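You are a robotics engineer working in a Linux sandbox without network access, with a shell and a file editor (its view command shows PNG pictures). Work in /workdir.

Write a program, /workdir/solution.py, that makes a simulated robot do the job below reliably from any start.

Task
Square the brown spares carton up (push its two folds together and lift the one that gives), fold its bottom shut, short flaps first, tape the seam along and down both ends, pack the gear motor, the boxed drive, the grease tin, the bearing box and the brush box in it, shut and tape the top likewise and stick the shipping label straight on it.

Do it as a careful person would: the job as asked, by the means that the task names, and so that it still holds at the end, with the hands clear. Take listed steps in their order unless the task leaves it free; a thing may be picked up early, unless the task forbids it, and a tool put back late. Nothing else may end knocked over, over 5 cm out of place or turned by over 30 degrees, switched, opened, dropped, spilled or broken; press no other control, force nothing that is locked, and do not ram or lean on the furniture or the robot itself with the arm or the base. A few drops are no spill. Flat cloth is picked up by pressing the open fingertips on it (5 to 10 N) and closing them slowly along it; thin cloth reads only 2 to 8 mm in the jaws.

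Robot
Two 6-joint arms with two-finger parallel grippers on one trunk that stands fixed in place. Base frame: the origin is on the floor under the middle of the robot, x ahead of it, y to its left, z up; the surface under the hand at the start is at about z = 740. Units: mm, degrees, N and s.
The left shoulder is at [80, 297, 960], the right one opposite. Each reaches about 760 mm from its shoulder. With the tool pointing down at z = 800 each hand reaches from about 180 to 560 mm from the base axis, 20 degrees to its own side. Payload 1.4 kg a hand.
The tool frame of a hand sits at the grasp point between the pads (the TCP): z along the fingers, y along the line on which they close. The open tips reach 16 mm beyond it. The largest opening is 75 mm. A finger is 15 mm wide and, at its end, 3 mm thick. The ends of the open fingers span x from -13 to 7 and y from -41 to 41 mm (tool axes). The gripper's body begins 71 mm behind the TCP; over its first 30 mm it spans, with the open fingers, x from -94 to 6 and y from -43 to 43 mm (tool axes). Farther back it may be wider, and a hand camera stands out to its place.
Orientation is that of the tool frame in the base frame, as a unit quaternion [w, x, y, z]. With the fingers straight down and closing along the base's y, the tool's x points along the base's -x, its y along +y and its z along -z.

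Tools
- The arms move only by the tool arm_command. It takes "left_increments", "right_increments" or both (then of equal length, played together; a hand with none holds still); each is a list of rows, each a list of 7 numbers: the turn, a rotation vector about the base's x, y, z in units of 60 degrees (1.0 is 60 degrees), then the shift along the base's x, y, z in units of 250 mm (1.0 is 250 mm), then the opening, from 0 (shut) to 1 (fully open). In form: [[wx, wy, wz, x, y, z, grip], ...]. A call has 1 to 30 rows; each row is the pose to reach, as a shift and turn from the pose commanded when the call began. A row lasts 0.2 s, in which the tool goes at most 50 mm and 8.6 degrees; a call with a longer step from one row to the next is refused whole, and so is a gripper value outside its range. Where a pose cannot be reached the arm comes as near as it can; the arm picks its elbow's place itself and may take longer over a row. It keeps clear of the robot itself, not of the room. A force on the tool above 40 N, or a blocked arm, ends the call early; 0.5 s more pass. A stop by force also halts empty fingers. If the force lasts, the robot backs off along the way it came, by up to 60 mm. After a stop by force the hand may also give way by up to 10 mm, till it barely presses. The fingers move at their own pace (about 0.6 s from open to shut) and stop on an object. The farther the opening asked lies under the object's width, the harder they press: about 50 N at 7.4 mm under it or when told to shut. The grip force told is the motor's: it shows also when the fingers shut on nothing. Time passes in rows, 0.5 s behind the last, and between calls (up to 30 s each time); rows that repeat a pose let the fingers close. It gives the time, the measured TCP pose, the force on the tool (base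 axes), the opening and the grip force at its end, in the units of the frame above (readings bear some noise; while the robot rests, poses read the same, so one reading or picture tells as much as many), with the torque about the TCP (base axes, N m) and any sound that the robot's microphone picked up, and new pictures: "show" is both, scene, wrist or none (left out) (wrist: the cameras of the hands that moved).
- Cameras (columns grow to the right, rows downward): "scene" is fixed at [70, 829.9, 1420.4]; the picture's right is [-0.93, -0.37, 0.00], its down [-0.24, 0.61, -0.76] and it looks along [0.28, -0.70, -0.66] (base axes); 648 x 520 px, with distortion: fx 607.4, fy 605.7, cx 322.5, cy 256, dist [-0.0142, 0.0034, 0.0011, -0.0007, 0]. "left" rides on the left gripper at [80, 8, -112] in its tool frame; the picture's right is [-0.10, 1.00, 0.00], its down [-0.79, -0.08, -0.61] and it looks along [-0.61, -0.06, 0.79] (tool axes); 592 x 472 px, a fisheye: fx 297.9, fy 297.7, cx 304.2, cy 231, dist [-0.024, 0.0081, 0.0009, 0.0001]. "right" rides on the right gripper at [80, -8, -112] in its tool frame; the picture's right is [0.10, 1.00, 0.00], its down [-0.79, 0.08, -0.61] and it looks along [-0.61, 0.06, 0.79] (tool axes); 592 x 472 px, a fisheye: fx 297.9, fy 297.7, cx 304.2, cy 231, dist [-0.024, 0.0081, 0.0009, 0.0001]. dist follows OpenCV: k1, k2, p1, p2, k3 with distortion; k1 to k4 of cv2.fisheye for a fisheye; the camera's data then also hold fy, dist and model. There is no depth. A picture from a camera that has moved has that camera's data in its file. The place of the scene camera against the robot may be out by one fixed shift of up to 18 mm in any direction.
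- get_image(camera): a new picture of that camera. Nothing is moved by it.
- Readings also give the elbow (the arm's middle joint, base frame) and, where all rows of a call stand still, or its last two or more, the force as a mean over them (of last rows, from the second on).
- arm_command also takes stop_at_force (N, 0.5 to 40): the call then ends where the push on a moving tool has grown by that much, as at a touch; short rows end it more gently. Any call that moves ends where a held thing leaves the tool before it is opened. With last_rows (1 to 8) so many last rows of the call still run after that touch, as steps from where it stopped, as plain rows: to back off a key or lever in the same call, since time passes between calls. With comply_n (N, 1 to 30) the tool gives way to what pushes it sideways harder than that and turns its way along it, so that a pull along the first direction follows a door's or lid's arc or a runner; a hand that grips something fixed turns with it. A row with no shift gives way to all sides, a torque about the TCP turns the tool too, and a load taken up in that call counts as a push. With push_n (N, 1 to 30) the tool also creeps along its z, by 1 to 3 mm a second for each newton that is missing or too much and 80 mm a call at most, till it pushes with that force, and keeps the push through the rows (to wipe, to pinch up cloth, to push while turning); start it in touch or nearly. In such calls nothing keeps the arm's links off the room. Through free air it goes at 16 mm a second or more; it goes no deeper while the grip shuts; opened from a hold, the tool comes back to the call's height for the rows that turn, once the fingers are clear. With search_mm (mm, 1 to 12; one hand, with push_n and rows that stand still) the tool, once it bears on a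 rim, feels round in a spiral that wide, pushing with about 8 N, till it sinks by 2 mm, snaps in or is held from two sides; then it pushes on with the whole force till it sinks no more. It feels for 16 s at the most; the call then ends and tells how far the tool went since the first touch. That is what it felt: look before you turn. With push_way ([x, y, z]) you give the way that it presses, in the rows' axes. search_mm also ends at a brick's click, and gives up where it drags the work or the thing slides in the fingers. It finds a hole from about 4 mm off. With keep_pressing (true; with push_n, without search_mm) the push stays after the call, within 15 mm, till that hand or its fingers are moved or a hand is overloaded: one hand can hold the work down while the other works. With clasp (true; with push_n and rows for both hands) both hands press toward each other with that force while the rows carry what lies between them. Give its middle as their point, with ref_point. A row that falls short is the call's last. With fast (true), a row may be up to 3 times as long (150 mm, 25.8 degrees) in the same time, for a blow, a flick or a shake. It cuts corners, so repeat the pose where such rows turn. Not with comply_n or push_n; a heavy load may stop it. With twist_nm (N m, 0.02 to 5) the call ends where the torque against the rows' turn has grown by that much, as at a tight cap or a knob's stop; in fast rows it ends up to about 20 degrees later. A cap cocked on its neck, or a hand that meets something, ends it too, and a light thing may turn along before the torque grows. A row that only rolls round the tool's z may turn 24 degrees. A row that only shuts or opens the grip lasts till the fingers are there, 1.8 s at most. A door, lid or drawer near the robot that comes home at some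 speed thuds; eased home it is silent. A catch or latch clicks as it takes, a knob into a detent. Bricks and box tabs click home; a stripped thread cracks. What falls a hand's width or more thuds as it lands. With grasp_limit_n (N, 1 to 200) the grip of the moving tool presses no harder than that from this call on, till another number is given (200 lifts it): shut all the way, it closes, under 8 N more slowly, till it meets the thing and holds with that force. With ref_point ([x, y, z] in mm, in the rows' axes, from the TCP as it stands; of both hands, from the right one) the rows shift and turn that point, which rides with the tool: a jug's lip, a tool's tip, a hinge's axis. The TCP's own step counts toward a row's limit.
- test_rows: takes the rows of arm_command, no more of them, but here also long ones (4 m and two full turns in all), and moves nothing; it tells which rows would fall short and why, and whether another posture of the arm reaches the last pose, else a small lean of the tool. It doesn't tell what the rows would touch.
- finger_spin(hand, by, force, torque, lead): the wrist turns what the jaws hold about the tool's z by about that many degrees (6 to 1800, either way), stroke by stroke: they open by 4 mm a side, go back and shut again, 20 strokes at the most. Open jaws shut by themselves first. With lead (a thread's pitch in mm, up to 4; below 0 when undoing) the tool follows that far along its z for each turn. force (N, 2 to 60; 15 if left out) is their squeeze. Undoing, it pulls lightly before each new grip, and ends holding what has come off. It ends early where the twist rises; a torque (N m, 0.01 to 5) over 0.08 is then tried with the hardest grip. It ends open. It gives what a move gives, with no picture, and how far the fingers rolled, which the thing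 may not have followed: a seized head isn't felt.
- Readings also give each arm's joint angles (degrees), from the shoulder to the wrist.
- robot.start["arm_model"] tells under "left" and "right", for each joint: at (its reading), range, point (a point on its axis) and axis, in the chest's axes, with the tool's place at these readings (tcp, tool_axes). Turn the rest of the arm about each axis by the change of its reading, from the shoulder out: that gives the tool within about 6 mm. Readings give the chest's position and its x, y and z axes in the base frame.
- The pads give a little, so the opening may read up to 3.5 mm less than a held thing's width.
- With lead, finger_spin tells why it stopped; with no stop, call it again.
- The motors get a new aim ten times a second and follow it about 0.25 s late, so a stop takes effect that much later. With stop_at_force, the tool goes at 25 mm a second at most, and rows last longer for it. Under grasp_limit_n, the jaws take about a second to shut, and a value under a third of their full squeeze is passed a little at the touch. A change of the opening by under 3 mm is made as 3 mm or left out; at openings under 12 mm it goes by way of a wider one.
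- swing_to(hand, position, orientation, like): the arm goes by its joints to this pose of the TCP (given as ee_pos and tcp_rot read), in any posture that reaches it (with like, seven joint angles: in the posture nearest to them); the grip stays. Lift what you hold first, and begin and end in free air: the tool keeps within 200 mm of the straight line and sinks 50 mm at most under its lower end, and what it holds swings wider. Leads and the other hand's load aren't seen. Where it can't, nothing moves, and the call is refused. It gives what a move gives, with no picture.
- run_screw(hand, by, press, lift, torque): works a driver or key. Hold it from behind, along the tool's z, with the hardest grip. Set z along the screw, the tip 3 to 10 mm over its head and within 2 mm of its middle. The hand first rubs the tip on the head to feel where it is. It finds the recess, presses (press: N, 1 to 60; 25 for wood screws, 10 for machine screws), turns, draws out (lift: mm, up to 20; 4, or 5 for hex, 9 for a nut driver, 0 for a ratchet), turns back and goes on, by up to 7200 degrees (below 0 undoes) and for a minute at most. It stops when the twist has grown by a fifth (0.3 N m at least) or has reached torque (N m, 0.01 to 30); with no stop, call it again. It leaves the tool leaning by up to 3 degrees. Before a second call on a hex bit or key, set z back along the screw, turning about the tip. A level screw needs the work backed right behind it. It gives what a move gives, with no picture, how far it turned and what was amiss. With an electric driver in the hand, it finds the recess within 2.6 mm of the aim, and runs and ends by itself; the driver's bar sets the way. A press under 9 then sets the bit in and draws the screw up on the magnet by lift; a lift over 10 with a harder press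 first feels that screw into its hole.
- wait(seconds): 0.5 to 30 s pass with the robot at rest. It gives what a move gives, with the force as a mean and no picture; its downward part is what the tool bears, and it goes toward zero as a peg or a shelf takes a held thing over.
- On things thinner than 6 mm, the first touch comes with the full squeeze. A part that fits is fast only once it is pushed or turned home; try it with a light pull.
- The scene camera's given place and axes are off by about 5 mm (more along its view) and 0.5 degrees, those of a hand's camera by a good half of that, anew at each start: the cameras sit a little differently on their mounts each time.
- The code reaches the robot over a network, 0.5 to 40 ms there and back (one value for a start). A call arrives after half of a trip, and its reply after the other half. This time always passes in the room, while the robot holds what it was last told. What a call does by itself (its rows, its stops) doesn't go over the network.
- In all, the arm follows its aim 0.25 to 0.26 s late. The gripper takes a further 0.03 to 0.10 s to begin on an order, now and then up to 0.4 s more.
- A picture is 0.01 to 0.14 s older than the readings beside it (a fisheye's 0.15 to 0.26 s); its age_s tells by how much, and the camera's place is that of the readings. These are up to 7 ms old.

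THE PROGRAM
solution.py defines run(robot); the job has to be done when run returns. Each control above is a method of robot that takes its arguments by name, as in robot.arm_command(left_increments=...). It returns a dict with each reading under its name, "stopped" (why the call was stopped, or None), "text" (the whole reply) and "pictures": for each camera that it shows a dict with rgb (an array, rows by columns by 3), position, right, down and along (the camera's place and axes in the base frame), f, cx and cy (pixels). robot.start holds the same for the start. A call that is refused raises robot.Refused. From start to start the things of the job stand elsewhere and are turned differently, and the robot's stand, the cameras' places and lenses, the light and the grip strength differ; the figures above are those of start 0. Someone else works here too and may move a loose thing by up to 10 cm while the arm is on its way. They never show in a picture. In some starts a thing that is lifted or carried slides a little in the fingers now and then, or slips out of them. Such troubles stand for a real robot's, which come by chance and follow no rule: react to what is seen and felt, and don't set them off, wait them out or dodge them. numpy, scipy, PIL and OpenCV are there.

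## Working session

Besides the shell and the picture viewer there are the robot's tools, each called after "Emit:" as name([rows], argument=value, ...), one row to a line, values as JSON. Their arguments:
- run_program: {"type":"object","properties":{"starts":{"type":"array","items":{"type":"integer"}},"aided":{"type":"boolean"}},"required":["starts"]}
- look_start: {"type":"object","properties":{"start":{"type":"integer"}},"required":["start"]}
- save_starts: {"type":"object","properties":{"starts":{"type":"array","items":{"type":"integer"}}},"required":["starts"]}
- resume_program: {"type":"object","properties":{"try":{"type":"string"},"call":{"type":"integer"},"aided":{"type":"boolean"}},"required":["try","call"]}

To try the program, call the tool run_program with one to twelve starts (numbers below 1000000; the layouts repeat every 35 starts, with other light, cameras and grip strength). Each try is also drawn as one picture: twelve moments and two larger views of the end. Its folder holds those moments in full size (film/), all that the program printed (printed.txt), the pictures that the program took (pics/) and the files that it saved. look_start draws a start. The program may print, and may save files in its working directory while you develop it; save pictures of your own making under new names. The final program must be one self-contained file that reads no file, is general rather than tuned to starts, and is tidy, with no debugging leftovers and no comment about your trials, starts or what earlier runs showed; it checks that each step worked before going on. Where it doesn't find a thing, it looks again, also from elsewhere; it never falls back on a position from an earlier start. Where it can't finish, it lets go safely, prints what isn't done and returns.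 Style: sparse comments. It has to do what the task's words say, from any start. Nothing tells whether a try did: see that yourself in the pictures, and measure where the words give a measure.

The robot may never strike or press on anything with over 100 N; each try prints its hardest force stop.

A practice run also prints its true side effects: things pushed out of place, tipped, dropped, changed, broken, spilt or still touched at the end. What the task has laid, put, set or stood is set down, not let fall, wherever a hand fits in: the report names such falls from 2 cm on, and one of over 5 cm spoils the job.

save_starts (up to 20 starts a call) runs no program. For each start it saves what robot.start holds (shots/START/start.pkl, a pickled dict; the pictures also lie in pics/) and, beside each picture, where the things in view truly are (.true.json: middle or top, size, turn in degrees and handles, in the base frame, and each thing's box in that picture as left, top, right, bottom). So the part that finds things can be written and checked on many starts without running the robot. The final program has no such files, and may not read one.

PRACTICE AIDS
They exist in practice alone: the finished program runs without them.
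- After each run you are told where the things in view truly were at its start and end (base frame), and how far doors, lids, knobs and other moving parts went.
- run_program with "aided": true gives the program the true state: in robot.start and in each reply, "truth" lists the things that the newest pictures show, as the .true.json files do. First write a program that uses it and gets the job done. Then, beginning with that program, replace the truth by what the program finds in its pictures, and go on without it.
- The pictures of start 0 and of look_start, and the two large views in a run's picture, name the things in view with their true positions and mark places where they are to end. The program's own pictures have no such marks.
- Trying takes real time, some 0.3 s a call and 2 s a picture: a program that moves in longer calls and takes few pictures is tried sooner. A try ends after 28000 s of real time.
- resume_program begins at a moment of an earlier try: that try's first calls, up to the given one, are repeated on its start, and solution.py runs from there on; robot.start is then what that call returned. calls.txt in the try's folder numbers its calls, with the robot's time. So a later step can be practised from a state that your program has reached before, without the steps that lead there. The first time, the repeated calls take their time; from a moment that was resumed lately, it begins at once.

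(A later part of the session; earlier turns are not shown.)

```bash
cd /workdir/src; sed -n 401,700p job.py
```

```text
    def hold_shut(self):
        arms = self.arms
        self.travel(left=self.pinning(-50, up=75))
        for height in (45, 22, 5, 2):
            arms.track({'left': self.pinning(-50, up=height)}, tries=1)
        arms.move({'left': [self.pinning(-50, 20)]}, speed=40)
        self.carton.flaps[:] = 90
        self.watch('held')

    # Taping

    def holding(self, roller, G, force=0 * Z, weight=GUN_WEIGHT, grip=0):
        """The right hand's waypoint for a place of the gun's roller and a direction of its axes."""
        loads = (force, roller), (weight * Z, roller + G @ (GUN_MASS - ROLLER))
        return (*pressing('right', roller + G @ (HANDLE - ROLLER), G @ self.gun_grip, *loads), grip)

    def gun_load(self):
        return {'right': np.column_stack([(GUN_BALLS[:, :3] - HANDLE) @ self.gun_grip, GUN_BALLS[:, 3]])}

    def carrying_grip(self):
        gun = self.things['tape gun']
        lean = self.best('right', lambda x: (gun.at(*HANDLE) + vec(0, 90)[:, None] * Z + 0 * x[..., None], aimed(gun.az + vec(0, 0), x)),
                         [20], [45], 52, ['tape gun'], lambda x: .1 * x[:, 0], 12)[0][0]
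        return aimed(0, lean)

    def take_gun(self, grip):
        arms, self.gun_grip = self.arms, grip

        def at(lift, weight, opening):
            gun = self.things['tape gun']
            return self.holding(gun.at(*ROLLER) + lift * Z, rot(Z, gun.az), weight=weight, grip=opening)

        self.travel(right=at(90, 0, .7))
        self.confirm('tape gun', 'right', 30)
        arms.move({'right': [at(60, 0, .7), at(0, 0, .7)]}, speed=70)
        arms.track({'right': at(0, 0, .7)}, within=2, tries=1, most=3)
        if not 17 < arms.grip('right', 0, hold=3, grasp_limit_n=200) < 27:
            raise Failed('the gun is not between the fingers')
        self.watch('gripped', 'right')
        way, gun = [at(5, GUN_WEIGHT, 0), at(80, GUN_WEIGHT, 0)], self.things.pop('tape gun')
        self.gun_home, self.load = self.gun_home or gun, ('right', gun, partial(self.put_gun, gun))
        arms.move({'right': way}, speed=80)
        return gun

    def put_gun(self, place):
        def at(lift, weight=GUN_WEIGHT, opening=0):
            return self.holding(place.at(*ROLLER) + lift * Z, rot(Z, place.az), weight=weight, grip=opening)

        self.travel(right=at(80), loads=self.gun_load())
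        self.arms.move({'right': [at(12)]}, speed=90)
        self.arms.move({'right': [at(0), at(0, 0)]}, speed=35)
        self.things['tape gun'], self.load = place, None
        self.arms.grip('right', .7)
        self.arms.move({'right': [at(90, 0, .7)]})
        self.confirm('tape gun', 'right', 40)

    def parking_place(self, grip):
        """Where the gun can be laid down with the given grip and taken again with the working one."""
        work, boxes = self.work_place(), self.boxes('tape gun', 'carton')

        def score(x):
            G = rot(Z, x[:, 2:])
            centre = vec(x[:, :1], x[:, 1:2], TABLE)
            balls = centre + apply(G, GUN_BALLS[:, :3])
            handle = centre + apply(G, HANDLE) + vec(0, 90)[:, None] * Z
            reach = [ease('right', handle, (G @ g).repeat(2, 1), hand_balls(52), TRUNK + boxes).min(-1) for g in (grip, WORKING_GRIP)]
            clear = gaps(balls, GUN_BALLS[:, 3], boxes).min(-1)
            apart = (norm((balls - work)[..., :2]) - GUN_BALLS[:, 3]).min(-1) - 165
            inside = on_table(balls[:, 5:], self.corner).min(-1) - 20
            rooms = np.stack([2.5 * reach[0], 2.5 * reach[1], clear, apart, inside])
            return np.minimum(rooms.min(0), 30) + .1 * np.minimum(rooms, 70).sum(0)

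        x, room = search(score, (200, -750, -150), (700, -100, 130), size=480)
        self.note('park', x, room)
        return Thing('tape gun', x, x[2])

    def gun_ready(self):
        gun = self.things['tape gun']
        R = rot(Z, gun.az + vec(0, 0)) @ WORKING_GRIP
        return ease('right', gun.at(*HANDLE) + vec(0, 0, (0, 90)), R, hand_balls(52), TRUNK + self.boxes('tape gun')).min() > 2

    def turn_gun(self):
        """Lays the gun down turned, because the hand can take the working grip only from there."""
        grip = self.carrying_grip()
        place = self.parking_place(grip)
        self.first_grip = grip if self.first_grip is None else self.first_grip
        self.take_gun(grip)
        self.put_gun(place)

    def roller_miss(self, roller):
        """Where the left camera sees the roller, less where it is thought to be; in the carton's axes."""
        c, (view,) = self.carton, self.views('left')
        fit = Fit([view], c, (4, 4, 1.5, .5, .5, .5, .5, .5), others=self.others('carton')).refine((15, 10, 7) + FINE)
        miss = tape_end(fit.settled()[0], fit.thing.lid(*roller), rot(Z, fit.thing.az))
        if miss is None:
            raise Failed('the roller is not to be seen')
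        return miss

    def tape(self):
        """Tapes up the far end, along the seam and down the near end, where tipping the gun cuts the tape."""
        if not self.gun_ready():
            self.turn_gun()
        place = self.take_gun(WORKING_GRIP)
        self.hold_shut()
        arms, c = self.arms, self.carton
        A, wall = rot(Z, c.az), HALF[0] + ROLLER_RADIUS
        miss = np.zeros(3)  # how far the roller is off its place in the hand, in the gun's axes

        def at(along, up, tilt, push=0, press=0):
            G = A @ rot(-Y, tilt) @ np.column_stack([-Z, X, -Y])
            return self.holding(c.lid(along, 0, up) - G @ miss, G, A @ vec(push, 0, -press))

        def roller():
            p, R = arms.pose('right')
            return (p + R @ WORKING_GRIP.T @ (ROLLER - HANDLE + miss) - c.lid()) @ A

        def go(*stages, speed=35, **how):
            arms.move({'right': [at(*stage) for stage in stages]}, speed=speed, **how)
            self.note(np.array(stages[-1]), roller(), miss)

        def correct(by):
            miss[:] += WORKING_GRIP @ arms.pose('right')[1].T @ A @ by

        def feel(axis, distance):
            correct((distance - roller() @ axis) * axis)

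        self.travel(right=at(140, 40, 0), loads=self.gun_load())
        correct(self.roller_miss(roller()))
        go((160, 10, 0), (160, -40, 0), speed=80)
        go((wall, -40, 0, -6))
        feel(X, wall)
        go((wall, -40, 0, -8), hold=2)
        self.watch('wall')
        go((wall, 0, 0, -6), (wall + 2, 32, 0), (104, 30, 5), (102, 13, 8, 0, 7))
        feel(Z, 13)
        self.watch('top')
        arms.move({'left': [self.pinning(-85, 14)], 'right': [at(60, 13, 10, 0, 7)]}, speed=35)
        correct(self.roller_miss(roller()) * Y)
        go((20, 13, 12, 0, 7))
        (held, R), lean, pin = arms.pose('left'), aimed(c.az - 45, 45), c.lid(25, 35)
        arms.move({'left': [(held + 25 * Z, R, 1)]}, speed=60)
        arms.move({'left': [(held + 35 * Z + 150 * A[:, 1], R, 0), tipped(c.lid(40, 150, 40), lean)]})
        go((-40, 13, 35, 0, 7), (-85, 13, 48, 0, 7))
        feel(Z, 13)
        arms.move({'left': [tipped(pin + 20 * Z, lean), tipped(pin, lean), pushing('left', pin, lean, -20 * Z)]}, speed=70)
        self.watch('pinned')
        go((-120, 13, 48, 0, 6))
        for beyond in (-158, -170, -182):
            go((beyond, 13 if beyond == -158 else 0, 48), (beyond, -18, 48))
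            if roller()[2] < -8:
                break
        go((-wall, -18, 48, 5))
        feel(X, -wall)
        go((-wall, -47, 48, 6))
        go((-wall, -43, 26, 6), turn=15, hold=1)
        self.watch('cut')
        go((-165, -40, 30), (-175, 0, 40), (-160, 45, 40), speed=60)
        arms.move({'left': [tipped(pin + 20 * Z, lean), tipped(pin + 80 * Z + 100 * A[:, 1], lean)]})
        self.put_gun(place)
        self.see_carton()

    def gun_is_home(self):
        gun = self.things['tape gun']
        return norm(gun.centre - self.gun_home.centre) < 28 and abs(wrap(gun.az - self.gun_home.az)) < 15

    def return_gun(self):
        self.rest('left')
        self.take_gun(WORKING_GRIP if self.first_grip is None else self.first_grip)
        self.put_gun(self.gun_home)

    # Labelling

    def take_label(self):
        """Pinches the end that sticks out of the feeder, with one finger above and one below, and draws the label off."""
        arms, c, feeder = self.arms, self.carton, self.things['label feeder']

        def poses(x):
            points = np.stack([feeder.at(-69, 0, 75), feeder.at(-190, 0, 125), c.at(-37, LABEL_ASIDE, 120), c.at(-90, LABEL_ASIDE, 190)])
            return tipped(points, aimed(vec(feeder.az, feeder.az, c.az, c.az), x[:, :1], 90 * np.sign(x[:, 1:])))[:2]

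        x, room = self.best('left', poses, (42, -1), (52, 1), 45, ['label feeder', 'carton'], lambda x: .2 * np.abs(x[:, 0] - 48) - x[:, 1])
        self.note('label', x, room)
        self.label_grip = aimed(0, x[0], 90 * np.sign(x[1]))

        def at(along, up, grip):
            feeder = self.things['label feeder']
            return tipped(feeder.at(along, 0, 75 + up), rot(Z, feeder.az) @ self.label_grip, grip)

        self.rest('right')
        self.travel(left=at(-135, 10, .6))
        for along in (-98, -69):
            self.confirm('label feeder', 'left', 25)
            arms.move({'left': [at(along, 2, .6)]}, speed=40)
        arms.track({'left': at(-69, 2, .6)}, within=2, tries=1, most=3)
        arms.move({'left': [at(-67, 10, 0)]}, hold=3, grasp_limit_n=200)
        arms.move({'left': [at(-90, 16, 0), at(-130, 22, 0), at(-190, 50, 0), at(-190, 130, 0)]}, speed=60)

    def stick_label(self):
        """Sets the hanging label's far end on the carton, and lowers the rest about that end."""
        self.take_label()
        arms = self.arms

        def at(slope, grip=0, back=0, up=0):
            c = self.carton
            point = c.lid(36 - 76 * cos(slope) - back, LABEL_ASIDE, 16 + 76 * sin(slope) + up)
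            return tipped(point, rot(Z, c.az) @ self.label_grip, grip)

        self.travel(left=at(56, up=45), loads={'left': np.array([(x, 0, z, 22) for x in (-20, 20) for z in (40, 90)])})
        self.update_carton(self.views('left'))
        arms.move({'left': [at(56, up=15)]}, speed=50)
        arms.track({'left': at(56, up=12)}, within=1.5, tries=2, most=3)
        arms.move({'left': [at(slope) for slope in (56, 45, 30, 15, 0)]}, speed=30)
        arms.grip('left', .2)
        arms.move({'left': [at(0, .2, 15, 4), at(0, .2, 45, 20), at(0, .2, 55, 70)]}, speed=35)
        self.see_carton()

    def rub_label(self):
        arms, c = self.arms, self.carton

        def at(along, grip, force=0, up=0):
            return pushing('left', c.lid(along, LABEL_ASIDE, up), aimed(c.az - 10, 24), -force * Z, grip)

        self.travel(left=at(0, 0, up=40))
        for grip, stops in ((0, (0, 42)), (0, (0, -42)), (.65, (0, 42)), (.65, (0, -42))):
            arms.move({'left': [at(0, grip, up=15), at(0, grip), at(0, grip, 9)]}, speed=50, hold=2)
            arms.move({'left': [at(stops[1], grip, 9)]}, speed=25, hold=3)
            arms.move({'left': [at(stops[1], grip), at(stops[1], grip, up=20)]}, speed=60)
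        arms.shift('left', 50 * Z)

    # Turning over

    def lay_down(self):
        """Clasps the carton by a top corner and rolls it over its far edge, so that its open end faces the robot."""
        arms, c, place = self.arms, self.carton, self.work_place()
        u, v = c.out(0), c.out(1)
        start, end = c.at(-96), place + 135 * u + max(0, 140 - on_table(place, self.corner)) * X
        # Each stage: the share of the way, the distance short of the end, the height, and the hands' roll.
        share, back, height, roll = np.array([(0, 0, 162, 0), (.3, 160, 215, 8), (.7, 170, 255, 16), (1, 180, 280, 22), (1, 150, 266, 22),
                                              (1, 100, 258, 22), (1, 50, 241, 22), (1, 0, 216, 22)], float).T
        pivots = start + share[:, None] * (end - back[:, None] * u - start) + height[:, None] * Z

        def poses(x, s):
            """The pad of the lower finger meets the wall with its edge, which holds and yet lets the carton swing."""
            R = rot(v, x[:, :1] + roll) @ aimed(c.az - 90 * s, x[:, 1:2], -90 * s) @ rot(-Y, x[:, 2:])
            return pivots + s * HALF[1] * v - TIP * R[..., 2] + 37.5 * R[..., 1] * np.sign(R[..., 2:, 1]), R

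        ways = {}
        for h in HANDS:
            x, room = self.best(h, lambda x: poses(x, SIDE[h]), (-60, 30, -10), (10, 34, 15), 75, ['carton'],
                                lambda x: np.abs(x - (-30, 32, 4)) @ (.1, .2, .2))
            self.note('clasp', h, x, room)
            ways[SIDE[h]] = h, *(a[0] for a in poses(x[None], SIDE[h]))

        def at(k, gap=0, force=0, up=0):
            return [(*pressing(h, p[k] + gap * s * v + up * Z, R[k], (-force * s * v, pivots[k] + HALF[1] * s * v)), 1) for s, (h, p, R) in ways.items()]

        self.travel(**dict(zip(HANDS, at(0, 40, up=30))))
        arms.both([at(0, 15), at(0), at(0, 0, 8)], speed=50)
        self.guesses = [Lying('lying carton', end - back * u, c.az) for back in (74, 170)]
        arms.both([at(k, 0, 8) for k in range(1, len(pivots))], speed=65)
        self.watch('laid')
        arms.both([at(-1), at(-1, 30, up=5)], speed=60)
        self.things['carton'], self.guesses = self.guesses[0], [c]
        self.see_carton()

    def set_upright(self):
        """Takes the lying carton by a long flap and stands it on its bottom."""
        arms, c, place = self.arms, self.carton, self.work_place()
        tip, share = vec(0, 0, 10, 27, 45, 63, 80, 90, 90), vec(0, 0, .2, .45, .7, .9, 1, 1, 1)
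        height = 118.5 * cos(tip) + 92.5 * sin(tip) + vec(0, *[16] * 7, 0)
        centres = c.centre + share[:, None] * (place - c.centre) + height[:, None] * Z
        roof = [(c.at(0, 0, 235), rot(Z, c.az), vec(92.5, 83.5, 2))]
        boxes, options = TRUNK + self.boxes('carton'), []
        for hand in HANDS:
            def poses(x):
                A = rot(Z, c.az + share * (SIDE[hand] * x[:, 2:] - c.az)) @ rot(Y, tip)
                p, R = centres + apply(A, vec(-76, 81.7 * SIDE[hand], x[:, 1:2])), A @ aimed(0, x[:, :1])
                return np.hstack([p, p[:, (0, -1)] - 50 * R[..., 2][:, (0, -1)]]), np.hstack([R, R[:, (0, -1)]])

            def score(x):
                p, R = poses(x)
                rooms = [ease(hand, p, R, hand_balls(45), boxes).min(-1), ease(hand, p[:, 0], R[:, 0], hand_balls(45), roof),
                         ease(hand, p[:, 0], R[:, 0], PALM, c.boxes())]
                return np.minimum(np.min(rooms, 0), 15) - np.abs(x - (75, 20, 50)) @ (.05, .02, .02)

            x, room = search(score, (60, -40, 0), (95, 70, 90), size=120)
            options.append((room, hand, *(a[0] for a in poses(x[None])), SIDE[hand] * x[2], x))
        self.note('upright', [(round(o[0]), o[1][0], o[5]) for o in options])
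        _, hand, p, R, az = max(options, key=lambda option: option[0])[:5]
        self.rest(OTHER[hand])
        self.travel(**{hand: (p[-2], R[-2], .6)})
        arms.move({hand: [(p[0], R[0], .6)]}, speed=70)
        self.pinch(hand)
        self.guesses = [Lying(c.name, centres[3], c.az + .45 * (az - c.az)), Carton(centres[4], c.az + .7 * (az - c.az), UPRIGHT), Carton(place, az, UPRIGHT)]
        arms.move({hand: [(a, b, 0) for a, b in zip(p[1:-3], R[1:-3])]}, speed=80, turn=28)
        self.watch('hanging')
        arms.move({hand: [(p[-3], R[-3], 0)]}, speed=30)
        self.release(hand, (p[-1], R[-1]), self.guesses[-1])

    # Packing
```

```bash
cd /workdir/src; sed -n 701,940p job.py; cat dev.py mk.py
```

```text
    def splay(self):
        """Bends the short flaps outward, both at once, to let a hand and its camera into the carton."""
        arms, c = self.arms, self.carton
        stages = [(0, 115), (0, 66), (-25, 66), (-50, 66), (-74, 66), (-55, 66), (-40, 66), (-40, 120)]
        ways = {h: self.bending(h, stages, (10, -10), (50, 40), (25, 0)) for h in HANDS}

        def go(stages, grip, **how):
            arms.move({h: [(*way[k], grip) for k in stages] for h, way in ways.items()}, **how)

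        self.travel(**{h: (*way[0], .6) for h, way in ways.items()})
        go([1], .6, speed=70)
        self.pinch(*HANDS)
        go([2, 3, 4], 0, turn=30)
        self.watch('splayed')
        go([5, 6], 0, turn=30)
        go([6, 7], .4, speed=70)
        c.flaps[::2] = -40
        self.see_carton()

    def grasp(self, thing, turn, lean, offset=0):
        """The tool's pose on one of the goods, in the thing's own axes."""
        R = aimed(turn, lean)
        return heading(turn) * np.asarray(offset)[..., None] + max(8, SIZES[thing.name][2] - 18) * Z - TIP * R[..., 2], R

    def grasp_options(self, thing):
        """For each hand and width to be spanned: the best turn of the tool at each of the LEANS, and the room that it leaves."""
        length, width, _ = SIZES[thing.name]
        A, boxes = rot(Z, thing.az), TRUNK + self.boxes(thing.name)
        for hand, span in product(HANDS, {width, length}):
            if SIDE[hand] * thing.centre[1] > -60 and span < 60:
                turns = np.arange(0, 360, 15 if thing.name == 'grease tin' else 90 if length == width else 180) + 90.0 * (span != width)
                p, R = self.grasp(thing, turns[:, None], LEANS)
                p, R = thing.centre + apply(A, p), A @ R
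                room = np.minimum(*(ease(hand, p - back * R[..., 2], R, hand_balls(span + 20), boxes) for back in (0, 70)))
                sight = p[..., None, :] + np.linspace(.1, .7, 7)[:, None] * apply(R, CAMERA[hand])[..., None, :]
                room = np.minimum(room, gaps(sight, 0, boxes).min(-1) - 8)
                yield hand, span, turns[room.argmax(0)], room.max(0)

    def plan_packing(self, thing):
        """The best grasp and way into the carton."""
        c, (length, width, tall) = self.carton, SIZES[thing.name]
        far = c.out(c.facing(X))
        left = np.cross(Z, far)
        slot = c.centre + SLOTS[thing.name][0] * far + SLOTS[thing.name][1] * left
        packed = [box for other in self.packed for box in other.boxes()]
        height = vec(0, 30, 70, 110, 150, 195)[:, None]
        plans = []
        for hand, span, turns, outside in self.grasp_options(thing):
            along = length + width - span
            corners = np.array(list(product((-.5, 0, .5), (-.5, .5), (0, 1)))) * (along, span, tall)
            play = max(0, along - 50) / 2.5

            def poses(x):
                lean, offset, ahead, aside, yaw, pitch, roll = x[:, :7].T
                p, R = self.grasp(thing, 0.0, lean, offset * play)
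                A = rot(Z, azimuth(-SIDE[hand] * left) + yaw) @ rot(X, roll) @ rot(-Y, pitch)
                low = apply(A[:, None], corners)[..., 2].min(1, keepdims=True)
                foot = slot + ahead[:, None] * far + aside[:, None] * left + (FLOOR - TABLE - low + x[:, 11:]) * Z
                way = (foot + apply(A, p))[:, None] + height * (Z + x[:, None, 7:8] * far + x[:, None, 8:9] * left)
                share = (height[:, 0] / 195) ** 1.5
                B = rot(-left, x[:, 9:10] * share) @ rot(far, x[:, 10:11] * share) @ A[:, None]
                return way, B @ R[:, None], way[:, :, None] + apply(B[:, :, None], (corners - p[:, None])[:, None]), foot, A

            def rooms(x):
                p, R, load, foot, _ = poses(x)
                walls = (HALF[:2] - 3.6 - np.abs((load[:, :-1] - c.centre) @ rot(Z, c.az))[..., :2]).min((1, 2, 3))
                reach, clear = joints_for(hand, p, R)[1].min(-1), ease(hand, p, R, hand_balls(span + 12), c.boxes(20), False).min(-1)
                others = np.minimum(gaps(load[:, :2], 0, packed).min((1, 2)), 3 + ease(hand, p[:, 0], R[:, 0], hand_balls(span + 12), packed, False))
                return np.stack([np.interp(x[:, 0], LEANS, outside), reach, clear, walls, others]), norm(foot - slot)

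            def score(x):
                room, off = rooms(x)
                tilt = np.hypot(x[:, 5], x[:, 6])
                lack = np.maximum(vec(6, 5, 11, 6, 5)[:, None] - room, 0)
                return -lack.sum(0) - .15 * off - .1 * tilt - np.maximum(tilt - 16, 0) - .05 * np.abs(x[:, 4]) - np.abs(x[:, 1]) - .2 * x[:, 11]

            x, value = search(score, (-25, -1, -8, -8, -10, -16, -16, -.3, -.4, -5, -25, 0), (20, 1, 8, 8, 10, 16, 16, .3, .4, 35, 25, 8), rounds=12)
            p, R, _, foot, A = (a[0] for a in poses(x[None]))
            turn = turns[np.abs(LEANS - x[0]).argmin()]
            plans.append(dict(value=value, hand=hand, span=span, grasp=self.grasp(thing, turn, x[0], x[1] * play), way=list(zip(p, R)), x=x,
                              rooms=rooms(x[None])[0][:, 0], place=Thing(thing.name, foot, azimuth(A[:, 0]) + 90 * (span != width), FLOOR)))
        return max(plans, key=lambda plan: plan['value'])

    def plan_relay(self, thing):
        """A grasp, and a free spot near the arm from which the thing can be taken with upright fingers."""
        plans = []
        for hand, span, turns, room in self.grasp_options(thing):
            value = np.minimum(room, 10) - .05 * np.abs(LEANS)
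            k = value.argmax()
            plans.append(dict(value=value[k], hand=hand, span=span, grasp=self.grasp(thing, turns[k], LEANS[k])))
        plan = max(plans, key=lambda plan: plan['value'])
        hand, (p, R), boxes = plan['hand'], plan['grasp'], self.boxes(thing.name)
        base = vec(60, 300 * SIDE[hand], TABLE)

        def poses(x):
            spot, A = base + x[:, :1] * heading(x[:, 1]), rot(Z, x[:, 1] + x[:, 2] - azimuth(-R[:, 0]))
            return spot, spot + apply(A, p), A @ R

        def score(x):
            spot, p, R = poses(x)
            free = gaps(spot + 20 * Z, SIZES[thing.name][0] / 2, boxes)
            room = np.minimum(np.minimum(ease(hand, p, R, hand_balls(75), TRUNK + boxes), free - 15), on_table(spot, self.corner) - 50)
            return np.minimum(room, 15) + .1 * np.minimum(gaps(spot + 90 * Z, 0, boxes), 120) - .1 * np.abs(x[:, 0] - 330) - .02 * np.abs(x[:, 2])

        x = search(score, (250, -70, -70), (520, 70, 70), size=120)[0]
        spot, p, Q = (a[0] for a in poses(x[None]))
        self.note('relay', plan['value'], x)
        return dict(plan, way=[(p, Q), (p + 30 * Z, Q), (p + 95 * Z, Q)], place=Thing(thing.name, spot, azimuth((Q @ R.T)[:, 0])))

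    def carry(self, name, plan):
        """Takes one of the goods and sets it down as planned."""
        arms, hand, planned, (p, R) = self.arms, plan['hand'], self.things[name], plan['grasp']
        wide, size = min(1, (plan['span'] + 22) / 75), vec(*SIZES[name])
        balls = np.column_stack([(vec((-.3, .3), 0, .5) * size - p) @ R, [size[1] * .6] * 2])

        def at(back):
            thing = self.things[name]
            A = rot(Z, planned.az + wrap(thing.az - planned.az, 90) * (name != 'grease tin'))
            return thing.centre + A @ (p - back * R[:, 2]), A @ R

        def put(way, place):
            self.travel(loads={hand: balls}, **{hand: (*way[-1], 0)})
            arms.move({hand: [(*pose, 0) for pose in way[-2:0:-1]]}, speed=80)
            arms.move({hand: [(*way[0], 0)]}, speed=35)
            self.note('down', arms.pose(hand)[0] - arms.aim(hand)[0])
            self.things[name], self.load, free = place, None, min(1, (arms.opening(hand) + 13) / 75)
            arms.grip(hand, free)
            arms.move({hand: [(*pose, free) for pose in way[1:]]}, speed=90)

        self.rest(OTHER[hand])
        self.travel(**{hand: (*at(75), wide)})
        for back in (32, 0):
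            self.confirm(name, hand, 20)
            arms.move({hand: [(*at(back), wide)]}, speed=45)
            if arms.off(hand) > 13:
                raise Failed('the fingers have met the %s' % name)
        arms.track({hand: (*at(0), wide)}, within=2, tries=1, most=3)
        if not 15 < arms.grip(hand, 0, hold=2, grasp_limit_n=SQUEEZE[name]) < plan['span'] + 6:
            raise Failed('the %s is not between the fingers' % name)
        lift = [(at(0)[0] + up * Z, at(0)[1]) for up in (0, 30, 95)]
        thing = self.things.pop(name)
        self.load = hand, thing, partial(put, lift, thing)
        arms.move({hand: [(*lift[-1], 0)]}, speed=90)
        self.note('lifted', arms.opening(hand), arms.pose(hand)[0] - arms.aim(hand)[0])
        put(plan['way'], plan['place'])

    def pack(self, name):
        plan = self.plan_packing(self.things[name])
        self.note('plan', plan['hand'], plan['value'], plan['rooms'], plan['x'])
        if plan['rooms'][0] < 8 and plan['rooms'].min() < 3:
            self.carry(name, self.plan_relay(self.things[name]))
            plan = self.plan_packing(self.things[name])
            self.note('plan', plan['hand'], plan['value'], plan['rooms'], plan['x'])
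        self.carry(name, plan)
        self.packed.append(self.things.pop(name))
        self.see_carton()

    # The course of the job

    def let_go(self):
        """Draws the hands back from whatever they are at, and puts back what one of them still holds."""
        arms, (holder, thing, put_back) = self.arms, self.load or (None, None, None)
        if holder and arms.opening(holder) < 12:
            self.things[thing.name], self.load, holder = Thing(thing.name, arms.tip(holder), thing.az), None, None
        for hand in HANDS:
            (p, R), grip = arms.pose(hand), 0 if hand == holder else min(1, (arms.opening(hand) + 20) / 75)
            up = max(50, self.carton.lid(up=110)[2] - p[2]) if hand == holder and self.carton.name == 'carton' else 50
            with suppress(Failed):
                arms.move({hand: [(p, R, grip)]}, hold=2)
                arms.move({hand: [(p - 50 * R[:, 2], R, grip), (p - 50 * R[:, 2] + up * Z, R, grip)]}, speed=60)
        if holder:
            with suppress(Failed):
                put_back()
            if self.load and arms.opening(holder) < 12:
                self.let_go()

    def look_again(self, name):
        if self.things:
            self.see_carton()
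        if name in self.things and not self.find_again(name):
            c, thing = self.carton, self.things[name]
            if name not in GOODS or gaps(thing.centre, 0, [block(c.centre, c.az, 2 * HALF + Z)]) > 40:
                raise Failed('the %s is not to be found' % name)
            self.packed.append(self.things.pop(name))  # it has left the fingers over the carton

    def attempt(self, action, done=None, name=None):
        """Does a step until it is seen to be done. `name` is the loose thing that it needs."""
        trouble = 'it does not take effect'
        for _ in range(6):
            if done and done():
                return
            try:
                action()
                if not done:
                    return
            except Failed as failure:
                trouble = failure
                self.note('AGAIN', failure)
                self.let_go()
                self.look_again(name)
        if not (done and done()):
            raise Failed(trouble)

    def turning(self, az, ahead):
        def done():
            return abs(wrap(self.carton.az - az, 180)) < 8 and norm(self.carton.centre - self.work_place(ahead)) < 25

        return 'turn the carton', partial(self.turn_carton, az, ahead), done

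    def closing(self, end, az):
        def flaps(k):
            return self.carton.flaps[k::2]

        return [('fold the short %s flaps' % end, self.fold_short, lambda: flaps(0).min() > 72),
                self.turning(az, 405),
                ('make the gun ready', self.turn_gun, self.gun_ready, 'tape gun'),
                ('start a long %s flap' % end, self.start_long_flap, lambda: flaps(1).max() > 15),
                ('fold the long %s flaps' % end, self.fold_long, lambda: flaps(1).min() > 33),
                ('tape the ' + end, self.tape, lambda: self.carton.taped, 'tape gun')]

    def steps(self):
        def upright():
            return self.carton.name == 'carton' and self.carton.hinge == UPRIGHT

        return [('look round', self.survey),
                ('square the carton', self.square, lambda: self.carton.name == 'tube'),
                ('stand the carton up', self.stand_up, lambda: self.carton.name == 'carton'),
                *self.closing('bottom', -20),
                ('lay the carton down', self.lay_down, lambda: self.carton.name == 'lying carton'),
                ('set the carton upright', self.set_upright, upright),
                self.turning(90, 385),
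                ('spread the short flaps', self.splay, lambda: self.carton.flaps[::2].max() < -22),
                *[('pack the ' + name, partial(self.pack, name), lambda name=name: name not in self.things, name) for name in GOODS],
                *self.closing('top', -28),
                ('stick the label on', self.stick_label, lambda: self.carton.labelled, 'label feeder'),
                ('rub the label down', self.rub_label),
                ('put the gun back', self.return_gun, self.gun_is_home, 'tape gun'),
                ('clear the hands', partial(self.rest, *HANDS))]


import pickle, base64, json, sys, time
import builtins
OUT = []
def print(*a, end='\n', loud=False):
    OUT.append(' '.join(map(str, a)) + end)
    if loud: builtins.print(*a)
np.set_printoptions(precision=1, suppress=True, linewidth=200)
PARTS = {'left wall': ((-116.7,0,0), None), 'right wall': ((116.7,0,0), None), 'back wall': ((0,0,81.7), None), 'carton': ((0,0,-81.7), None)}
for e_, s_ in (('bottom', -1), ('top', 1)):
    PARTS.update({'left %s flap' % e_: ((-116.7,46.7*s_,0), (0,0,-s_)), 'right %s flap' % e_: ((116.7,46.7*s_,0), (0,0,s_)),
                  'front %s flap' % e_: ((0,50.5*s_,-81.7), (s_,0,0)), 'back %s flap' % e_: ((0,50.5*s_,81.7), (-s_,0,0))})
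def merged(shots):
    return {t['name'].replace('brown spares ', '').replace('carton ', '').replace('red ', ''): t for s in shots for t in s['truth'] or []}
def cpose(t):
    M, W = [], []
    for k, v in t.items():
        if k in PARTS:
            p, a = PARTS[k]
            if a is None: M.append(p); W.append(v['centre'])
            else:
                for s in (-50, 50): M.append(vec(*p) + s * vec(*a)); W.append(vec(*v['pivot']) + s * vec(*v['axis']))
    M, W = np.array(M, float), np.array(W, float)
    if len(M) < 3: return None
    R = Rotation.align_vectors(W - W.mean(0), M - M.mean(0))[0].as_matrix()
    return W.mean(0) - R @ M.mean(0), R
def true_thing(name, t):
    az = t['yaw'] + (0 if name == 'tape gun' else 90)
    return Thing(name, t['centre'], wrap(az, 180) if name != 'tape gun' else az)
def true_flat(t):
    k = next(k for k in ('left wall', 'back wall', 'right wall') if k in t); az = azimuth(-vec(*t[k]['axis']))
    if 'carton' in t: az = t['carton']['yaw'] + 90
    return Thing('flat carton', vec(*t[k]['centre']) - {'l': 116, 'b': -79.5, 'r': -115.5}[k[0]] * heading(az + 90), az)
def true_carton(t, old):
    c, A = cpose(t); end = 'top' if A[2, 1] > 0 else 'bottom'
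    az = old.az + wrap(azimuth(A[:, 0]) - old.az, 180)
    new = Carton(c, az, old.hinge, old.flaps)
    for name, way in (('left', -A[:, 0]), ('right', A[:, 0]), ('front', -A[:, 2]), ('back', A[:, 2])):
        if '%s %s flap' % (name, end) in t: new.flaps[new.facing(way)] = t['%s %s flap' % (name, end)]['now']
    return new
def describe(t):
    r = cpose(t)
    if r is None: return 'unseen'
    c, A = r; w = [v['now'] for k, v in t.items() if k.endswith('t wall')][:1]
    fl = ' '.join('%s=%d' % (''.join(x[0] for x in k.split()[:2]), v['now']) for k, v in sorted(t.items()) if 'flap' in k and abs(v['now']) > 2)
    return 'c%s az%.0f tip%.0f lean%.0f w%s %s' % (np.round(c), wrap(azimuth(A[:, 2]) + 45, 180) + 45, np.degrees(np.arccos(np.clip(-A[2, 1], -1, 1))), np.degrees(np.arcsin(A[2, 2])), w, fl)


class DevArms(Arms):
    def picture(self, hand):
        s = Arms.picture(self, hand); s['truth'] = self.read.get('truth'); s['time'] = self.read['time_s']; s['tag'] = LOG['tag']
        LOG['shots'].append(dict(s, calibration=dict(vars(s['calibration'])), rgb=cv2.imencode('.png', s['rgb'])[1], belief=pickle.dumps(plain(LOG['job']))))
        return s
    def ask(self, control, **args):
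        t0 = time.time(); r = Arms.ask(self, control, **args); LOG['wall'][control] = LOG['wall'].get(control, 0) + time.time() - t0
        for ln in r.get('text', '').split('\n'):
            if (ln.split(':')[0] not in r or ' hand ' in ln.split(':')[0] or 'sound' in ln or ln.startswith('stopped')) and 'joints allow' not in ln and ln.strip() and ln != 'taken':
                print('   >> %.0f' % r['time_s'], ln[:60], ln[60:][-70:])
        return r


def plain(job):
    def pack(v):
        if isinstance(v, Thing): return ('#', type(v).__name__, dict(vars(v)))
        if isinstance(v, list): return [pack(x) for x in v]
        return {k: pack(x) for k, x in v.items()} if isinstance(v, dict) else v
    return pack({k: v for k, v in vars(job).items() if k not in ('arms', 'load')})
def unpack(v):
    if isinstance(v, tuple) and len(v) == 3 and isinstance(v[0], str) and v[0] == '#':
        o = object.__new__(globals()[v[1]]); o.__dict__.update(v[2]); return o
    if isinstance(v, list): return [unpack(x) for x in v]
    return {k: unpack(x) for k, x in v.items()} if isinstance(v, dict) else v
LOG = dict(shots=[], marks=[], tag='', wall={}, step='')


class Dev(Job):
    def __init__(self, robot):
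        Job.__init__(self, robot); self.arms = DevArms(robot); LOG['job'] = self
    def note(self, *a):
        if a and isinstance(a[0], str) and a[0] == 'AGAIN':
            import traceback; e = a[1]; print('AGAIN t=%.0f' % self.arms.read['time_s'], LOG['step'], str(e)[:110], [f.name + ':%d' % f.lineno for f in traceback.extract_tb(e.__traceback__)][1:4], loud=True)
            LOG['again'] = LOG.get('again', 0) + 1
            if LOG['again'] > PATIENCE: raise Failed('out of patience')
            return
        print(' ', *[np.round(x, 1) if isinstance(x, float) else x for x in a])
    def watch(self, tag='', cam='scene'):
        if not WATCH: return
        t = merged([dict(truth=self.arms.ask('get_image', camera=cam).get('truth')) if cam == 'scene' else self.arms.picture(cam)])
        if cam == 'right' and 'handles' in t.get('tape gun', {}):
            g = t['tape gun']; p, R = self.arms.pose('right'); G = R @ self.gun_grip.T
            print('  ~', tag, 'gun in hand: centre', (vec(*g['centre']) - p) @ G + HANDLE - 29 * Z, 'handle', (vec(*g['handles'][0]) - p) @ G + HANDLE - vec(-93.4, -17, 29), self.arms.opening('right'), self.arms.read['right_finger_force']); return t
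        print('  ~', tag, describe(t), *[('%s%s' % (h[0], np.round(self.arms.pose(h)[0] - self.arms.aim(h)[0]))) for h in HANDS])
        return t
    def views(self, *hands):
        LOG['tag'] = sys._getframe(1).f_code.co_name + '/' + sys._getframe(2).f_code.co_name
        if SETTLE and LOG['tag'].startswith(('look', 'confirm')):
            a = self.arms.ask('get_image', camera=hands[0])['pictures'][hands[0]]; self.arms.ask('wait', seconds=.5); v = Job.views(self, *hands); b = v[0].shot
            g = [np.float32(cv2.cvtColor(s['rgb'], cv2.COLOR_RGB2GRAY))[:330] for s in (a, b)]; print('  settle', np.round(cv2.phaseCorrelate(*g)[0], 1), end=';'); return v
        return Job.views(self, *hands)
    def survey(self):
        Job.survey(self); t = merged(LOG['shots'])
        if t: print('  corner', self.corner[:2], *[compare(v, t) for v in self.things.values()])
    def update_carton(self, views):
        g = self.carton; fit = Job.update_carton(self, views); t = merged([v.shot for v in views]); c = self.carton
        print('  seen' if fit else '  UNSEEN', 'moved', np.round(c.centre - g.centre)[:2], round(c.az - g.az), compare(c, t), 'sh%.0f' % getattr(c, 'shear', 0), np.round(getattr(c, 'flaps', [])), '|', describe(t))
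        if 'label' in LOG['step'] and 'shipping label' in t and cpose(t):
            T = true_carton(t, c); print('    label', (vec(*t['shipping label']['centre']) - T.centre) @ rot(Z, T.az), t['shipping label']['yaw'] + 90 - T.az, t['shipping label']['foot_top_z'])
        if 'pack' in LOG['step'] and self.packed and self.packed[-1].name in t and cpose(t):
            k = self.packed[-1]; T = true_carton(t, c)
            print('    ', k.name, np.round((vec(*t[k.name]['centre']) - T.centre) @ rot(Z, T.az - 90)), t[k.name]['yaw'], 'plan', np.round((k.centre - g.centre) @ rot(Z, g.az - 90))[:2], {a: v for a, v in t[k.name].items() if 'tilt' in a or 'lean' in a})
        return fit
    def spot(self, name, views, *a):
        g = self.things[name]; ok = Job.spot(self, name, views, *a); c = self.things[name]
        print('  spot' if ok else '  UNSPOTTED', 'moved', np.round(c.centre - g.centre)[:2], round(c.az - g.az), compare(c, merged([v.shot for v in views])))
        return ok
    def roller_miss(self, roller):
        seen = Job.roller_miss(self, roller); t = merged(LOG['shots'][-1:]); g = t.get('tape gun', {}); G = self.arms.pose('right')[1] @ self.gun_grip.T; err = None
        if 'handles' in g:
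            d = unit(vec(*g['handles'][0]) - vec(*g['centre'])); e = unit(G @ vec(-93.4, -17, 0))
            T = rot(np.cross(e, d), np.degrees(np.arccos(e @ d))) @ G; c = self.carton; A = rot(Z, c.az); now = cpose(t)
            err = (vec(*g['centre']) + T @ vec(141, -50, 0) - c.lid(*roller) + ((c.centre - now[0]) * (1, 1, 0) if now else 0)) @ A
        print('  aim', seen, 'true', err); return seen


def compare(c, t):
    try:
        if c.name == 'label feeder': l = t['shipping label']; T = true_thing(c.name, dict(l, centre=vec(*l['centre']) + 26 * heading(l['yaw'] + 90)))
        elif c.name == 'flat carton': T = true_flat(t)
        elif c.name == 'carton': T = true_carton(t, c)
        elif c.name == 'tube': p, A = cpose(t); T = Thing('tube', p, azimuth(A[:, 1]))
        elif c.name == 'lying carton': p, A = cpose(t); T = Thing('tube', p + 38.5 * A[:, 1], azimuth(-A[:, 1]))
        else: T = true_thing(c.name, t[c.name])
    except Exception: return c.name[:4] + '?'
    return '%s(%d,%d,%d)' % (c.name[:4], *np.round(c.centre - T.centre)[:2], round(wrap(c.az - T.az, min(180, LOOKS.get(c.name, (0, 0, 180))[2]))))


def NOTE(*a):
    if a[0] != 'find' or a[2] < .5 or a[3] < .3: print('   ', *['%.2f' % x if isinstance(x, (float, np.floating)) else x for x in a], end=';')


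def run(robot):
    job = Dev(robot); first = 0
    if RESUME:
        first, state, job.arms.sent, *cal = pickle.loads(base64.b64decode(RESUME)); job.__dict__.update(unpack(state)); job.arms.calibration.__dict__.update(*cal)
    try:
        for k, (name, *step) in enumerate(job.steps()):
            if first <= k < LAST:
                LOG["tag"] = LOG["step"] = name; print('[%d] %s t=%.0f' % (k, name, job.arms.read['time_s'])); job.attempt(*step)
                LOG['marks'].append((k + 1, job.arms.read['time_s'], pickle.dumps((k + 1, plain(job), job.arms.sent, dict(vars(job.arms.calibration))))))
    except Failed as e:
        import traceback; print('FAILED', LOG['step'], str(e)[:110], [f.name + ':%d' % f.lineno for f in traceback.extract_tb(e.__traceback__)][1:4], loud=True)
    finally:
        print('offsets', *job.arms.calibration.offsets)
        print('wall', {k: round(v) for k, v in LOG['wall'].items()}, 'cpu %.0f' % time.process_time())
        open('log.txt', 'w').write(''.join(OUT))
        pickle.dump({k: v for k, v in LOG.items() if k != 'job'}, open('log.pkl', 'wb'))
#!/usr/bin/env python3
# mk.py [-r RUN STEP] [-l LAST] [-w] [extra.py]: builds the practice solution.py
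import sys,glob,pickle,base64,os,py_compile
os.chdir('/workdir/src'); a=sys.argv[1:]; res=''; last=99
if '-r' in a:
    i=a.index('-r'); d=sorted(glob.glob('/workdir/runs/%s*'%a[i+1]))[0]; m=[m for m in pickle.load(open(d+'/log.pkl','rb'))['marks'] if m[0]==int(a[i+2])][0]
    res=base64.b64encode(m[2]).decode(); print(d.split('/')[-1],'call',[l.split()[0] for l in open(d+'/calls.txt') if l.split()[0].isdigit() and abs(float(l.split()[1])-m[1])<.06][-1])
if '-l' in a: last=int(a[a.index('-l')+1])
fs=[f for f in ('core.py','arms.py','world.py','eyes.py','job.py','dev.py') if os.path.exists(f)]+[f for f in a if f.endswith('.py')]
open('/workdir/solution.py','w').write(''.join(open(f).read() for f in fs)+'\nRESUME=%r\nLAST=%d\nWATCH=%r\nSETTLE=%r\nPATIENCE=%d\n'%(res,last,'-w' in a,'-s' in a,int(a[a.index('-p')+1]) if '-p' in a else 4))
py_compile.compile('/workdir/solution.py',doraise=True)
```

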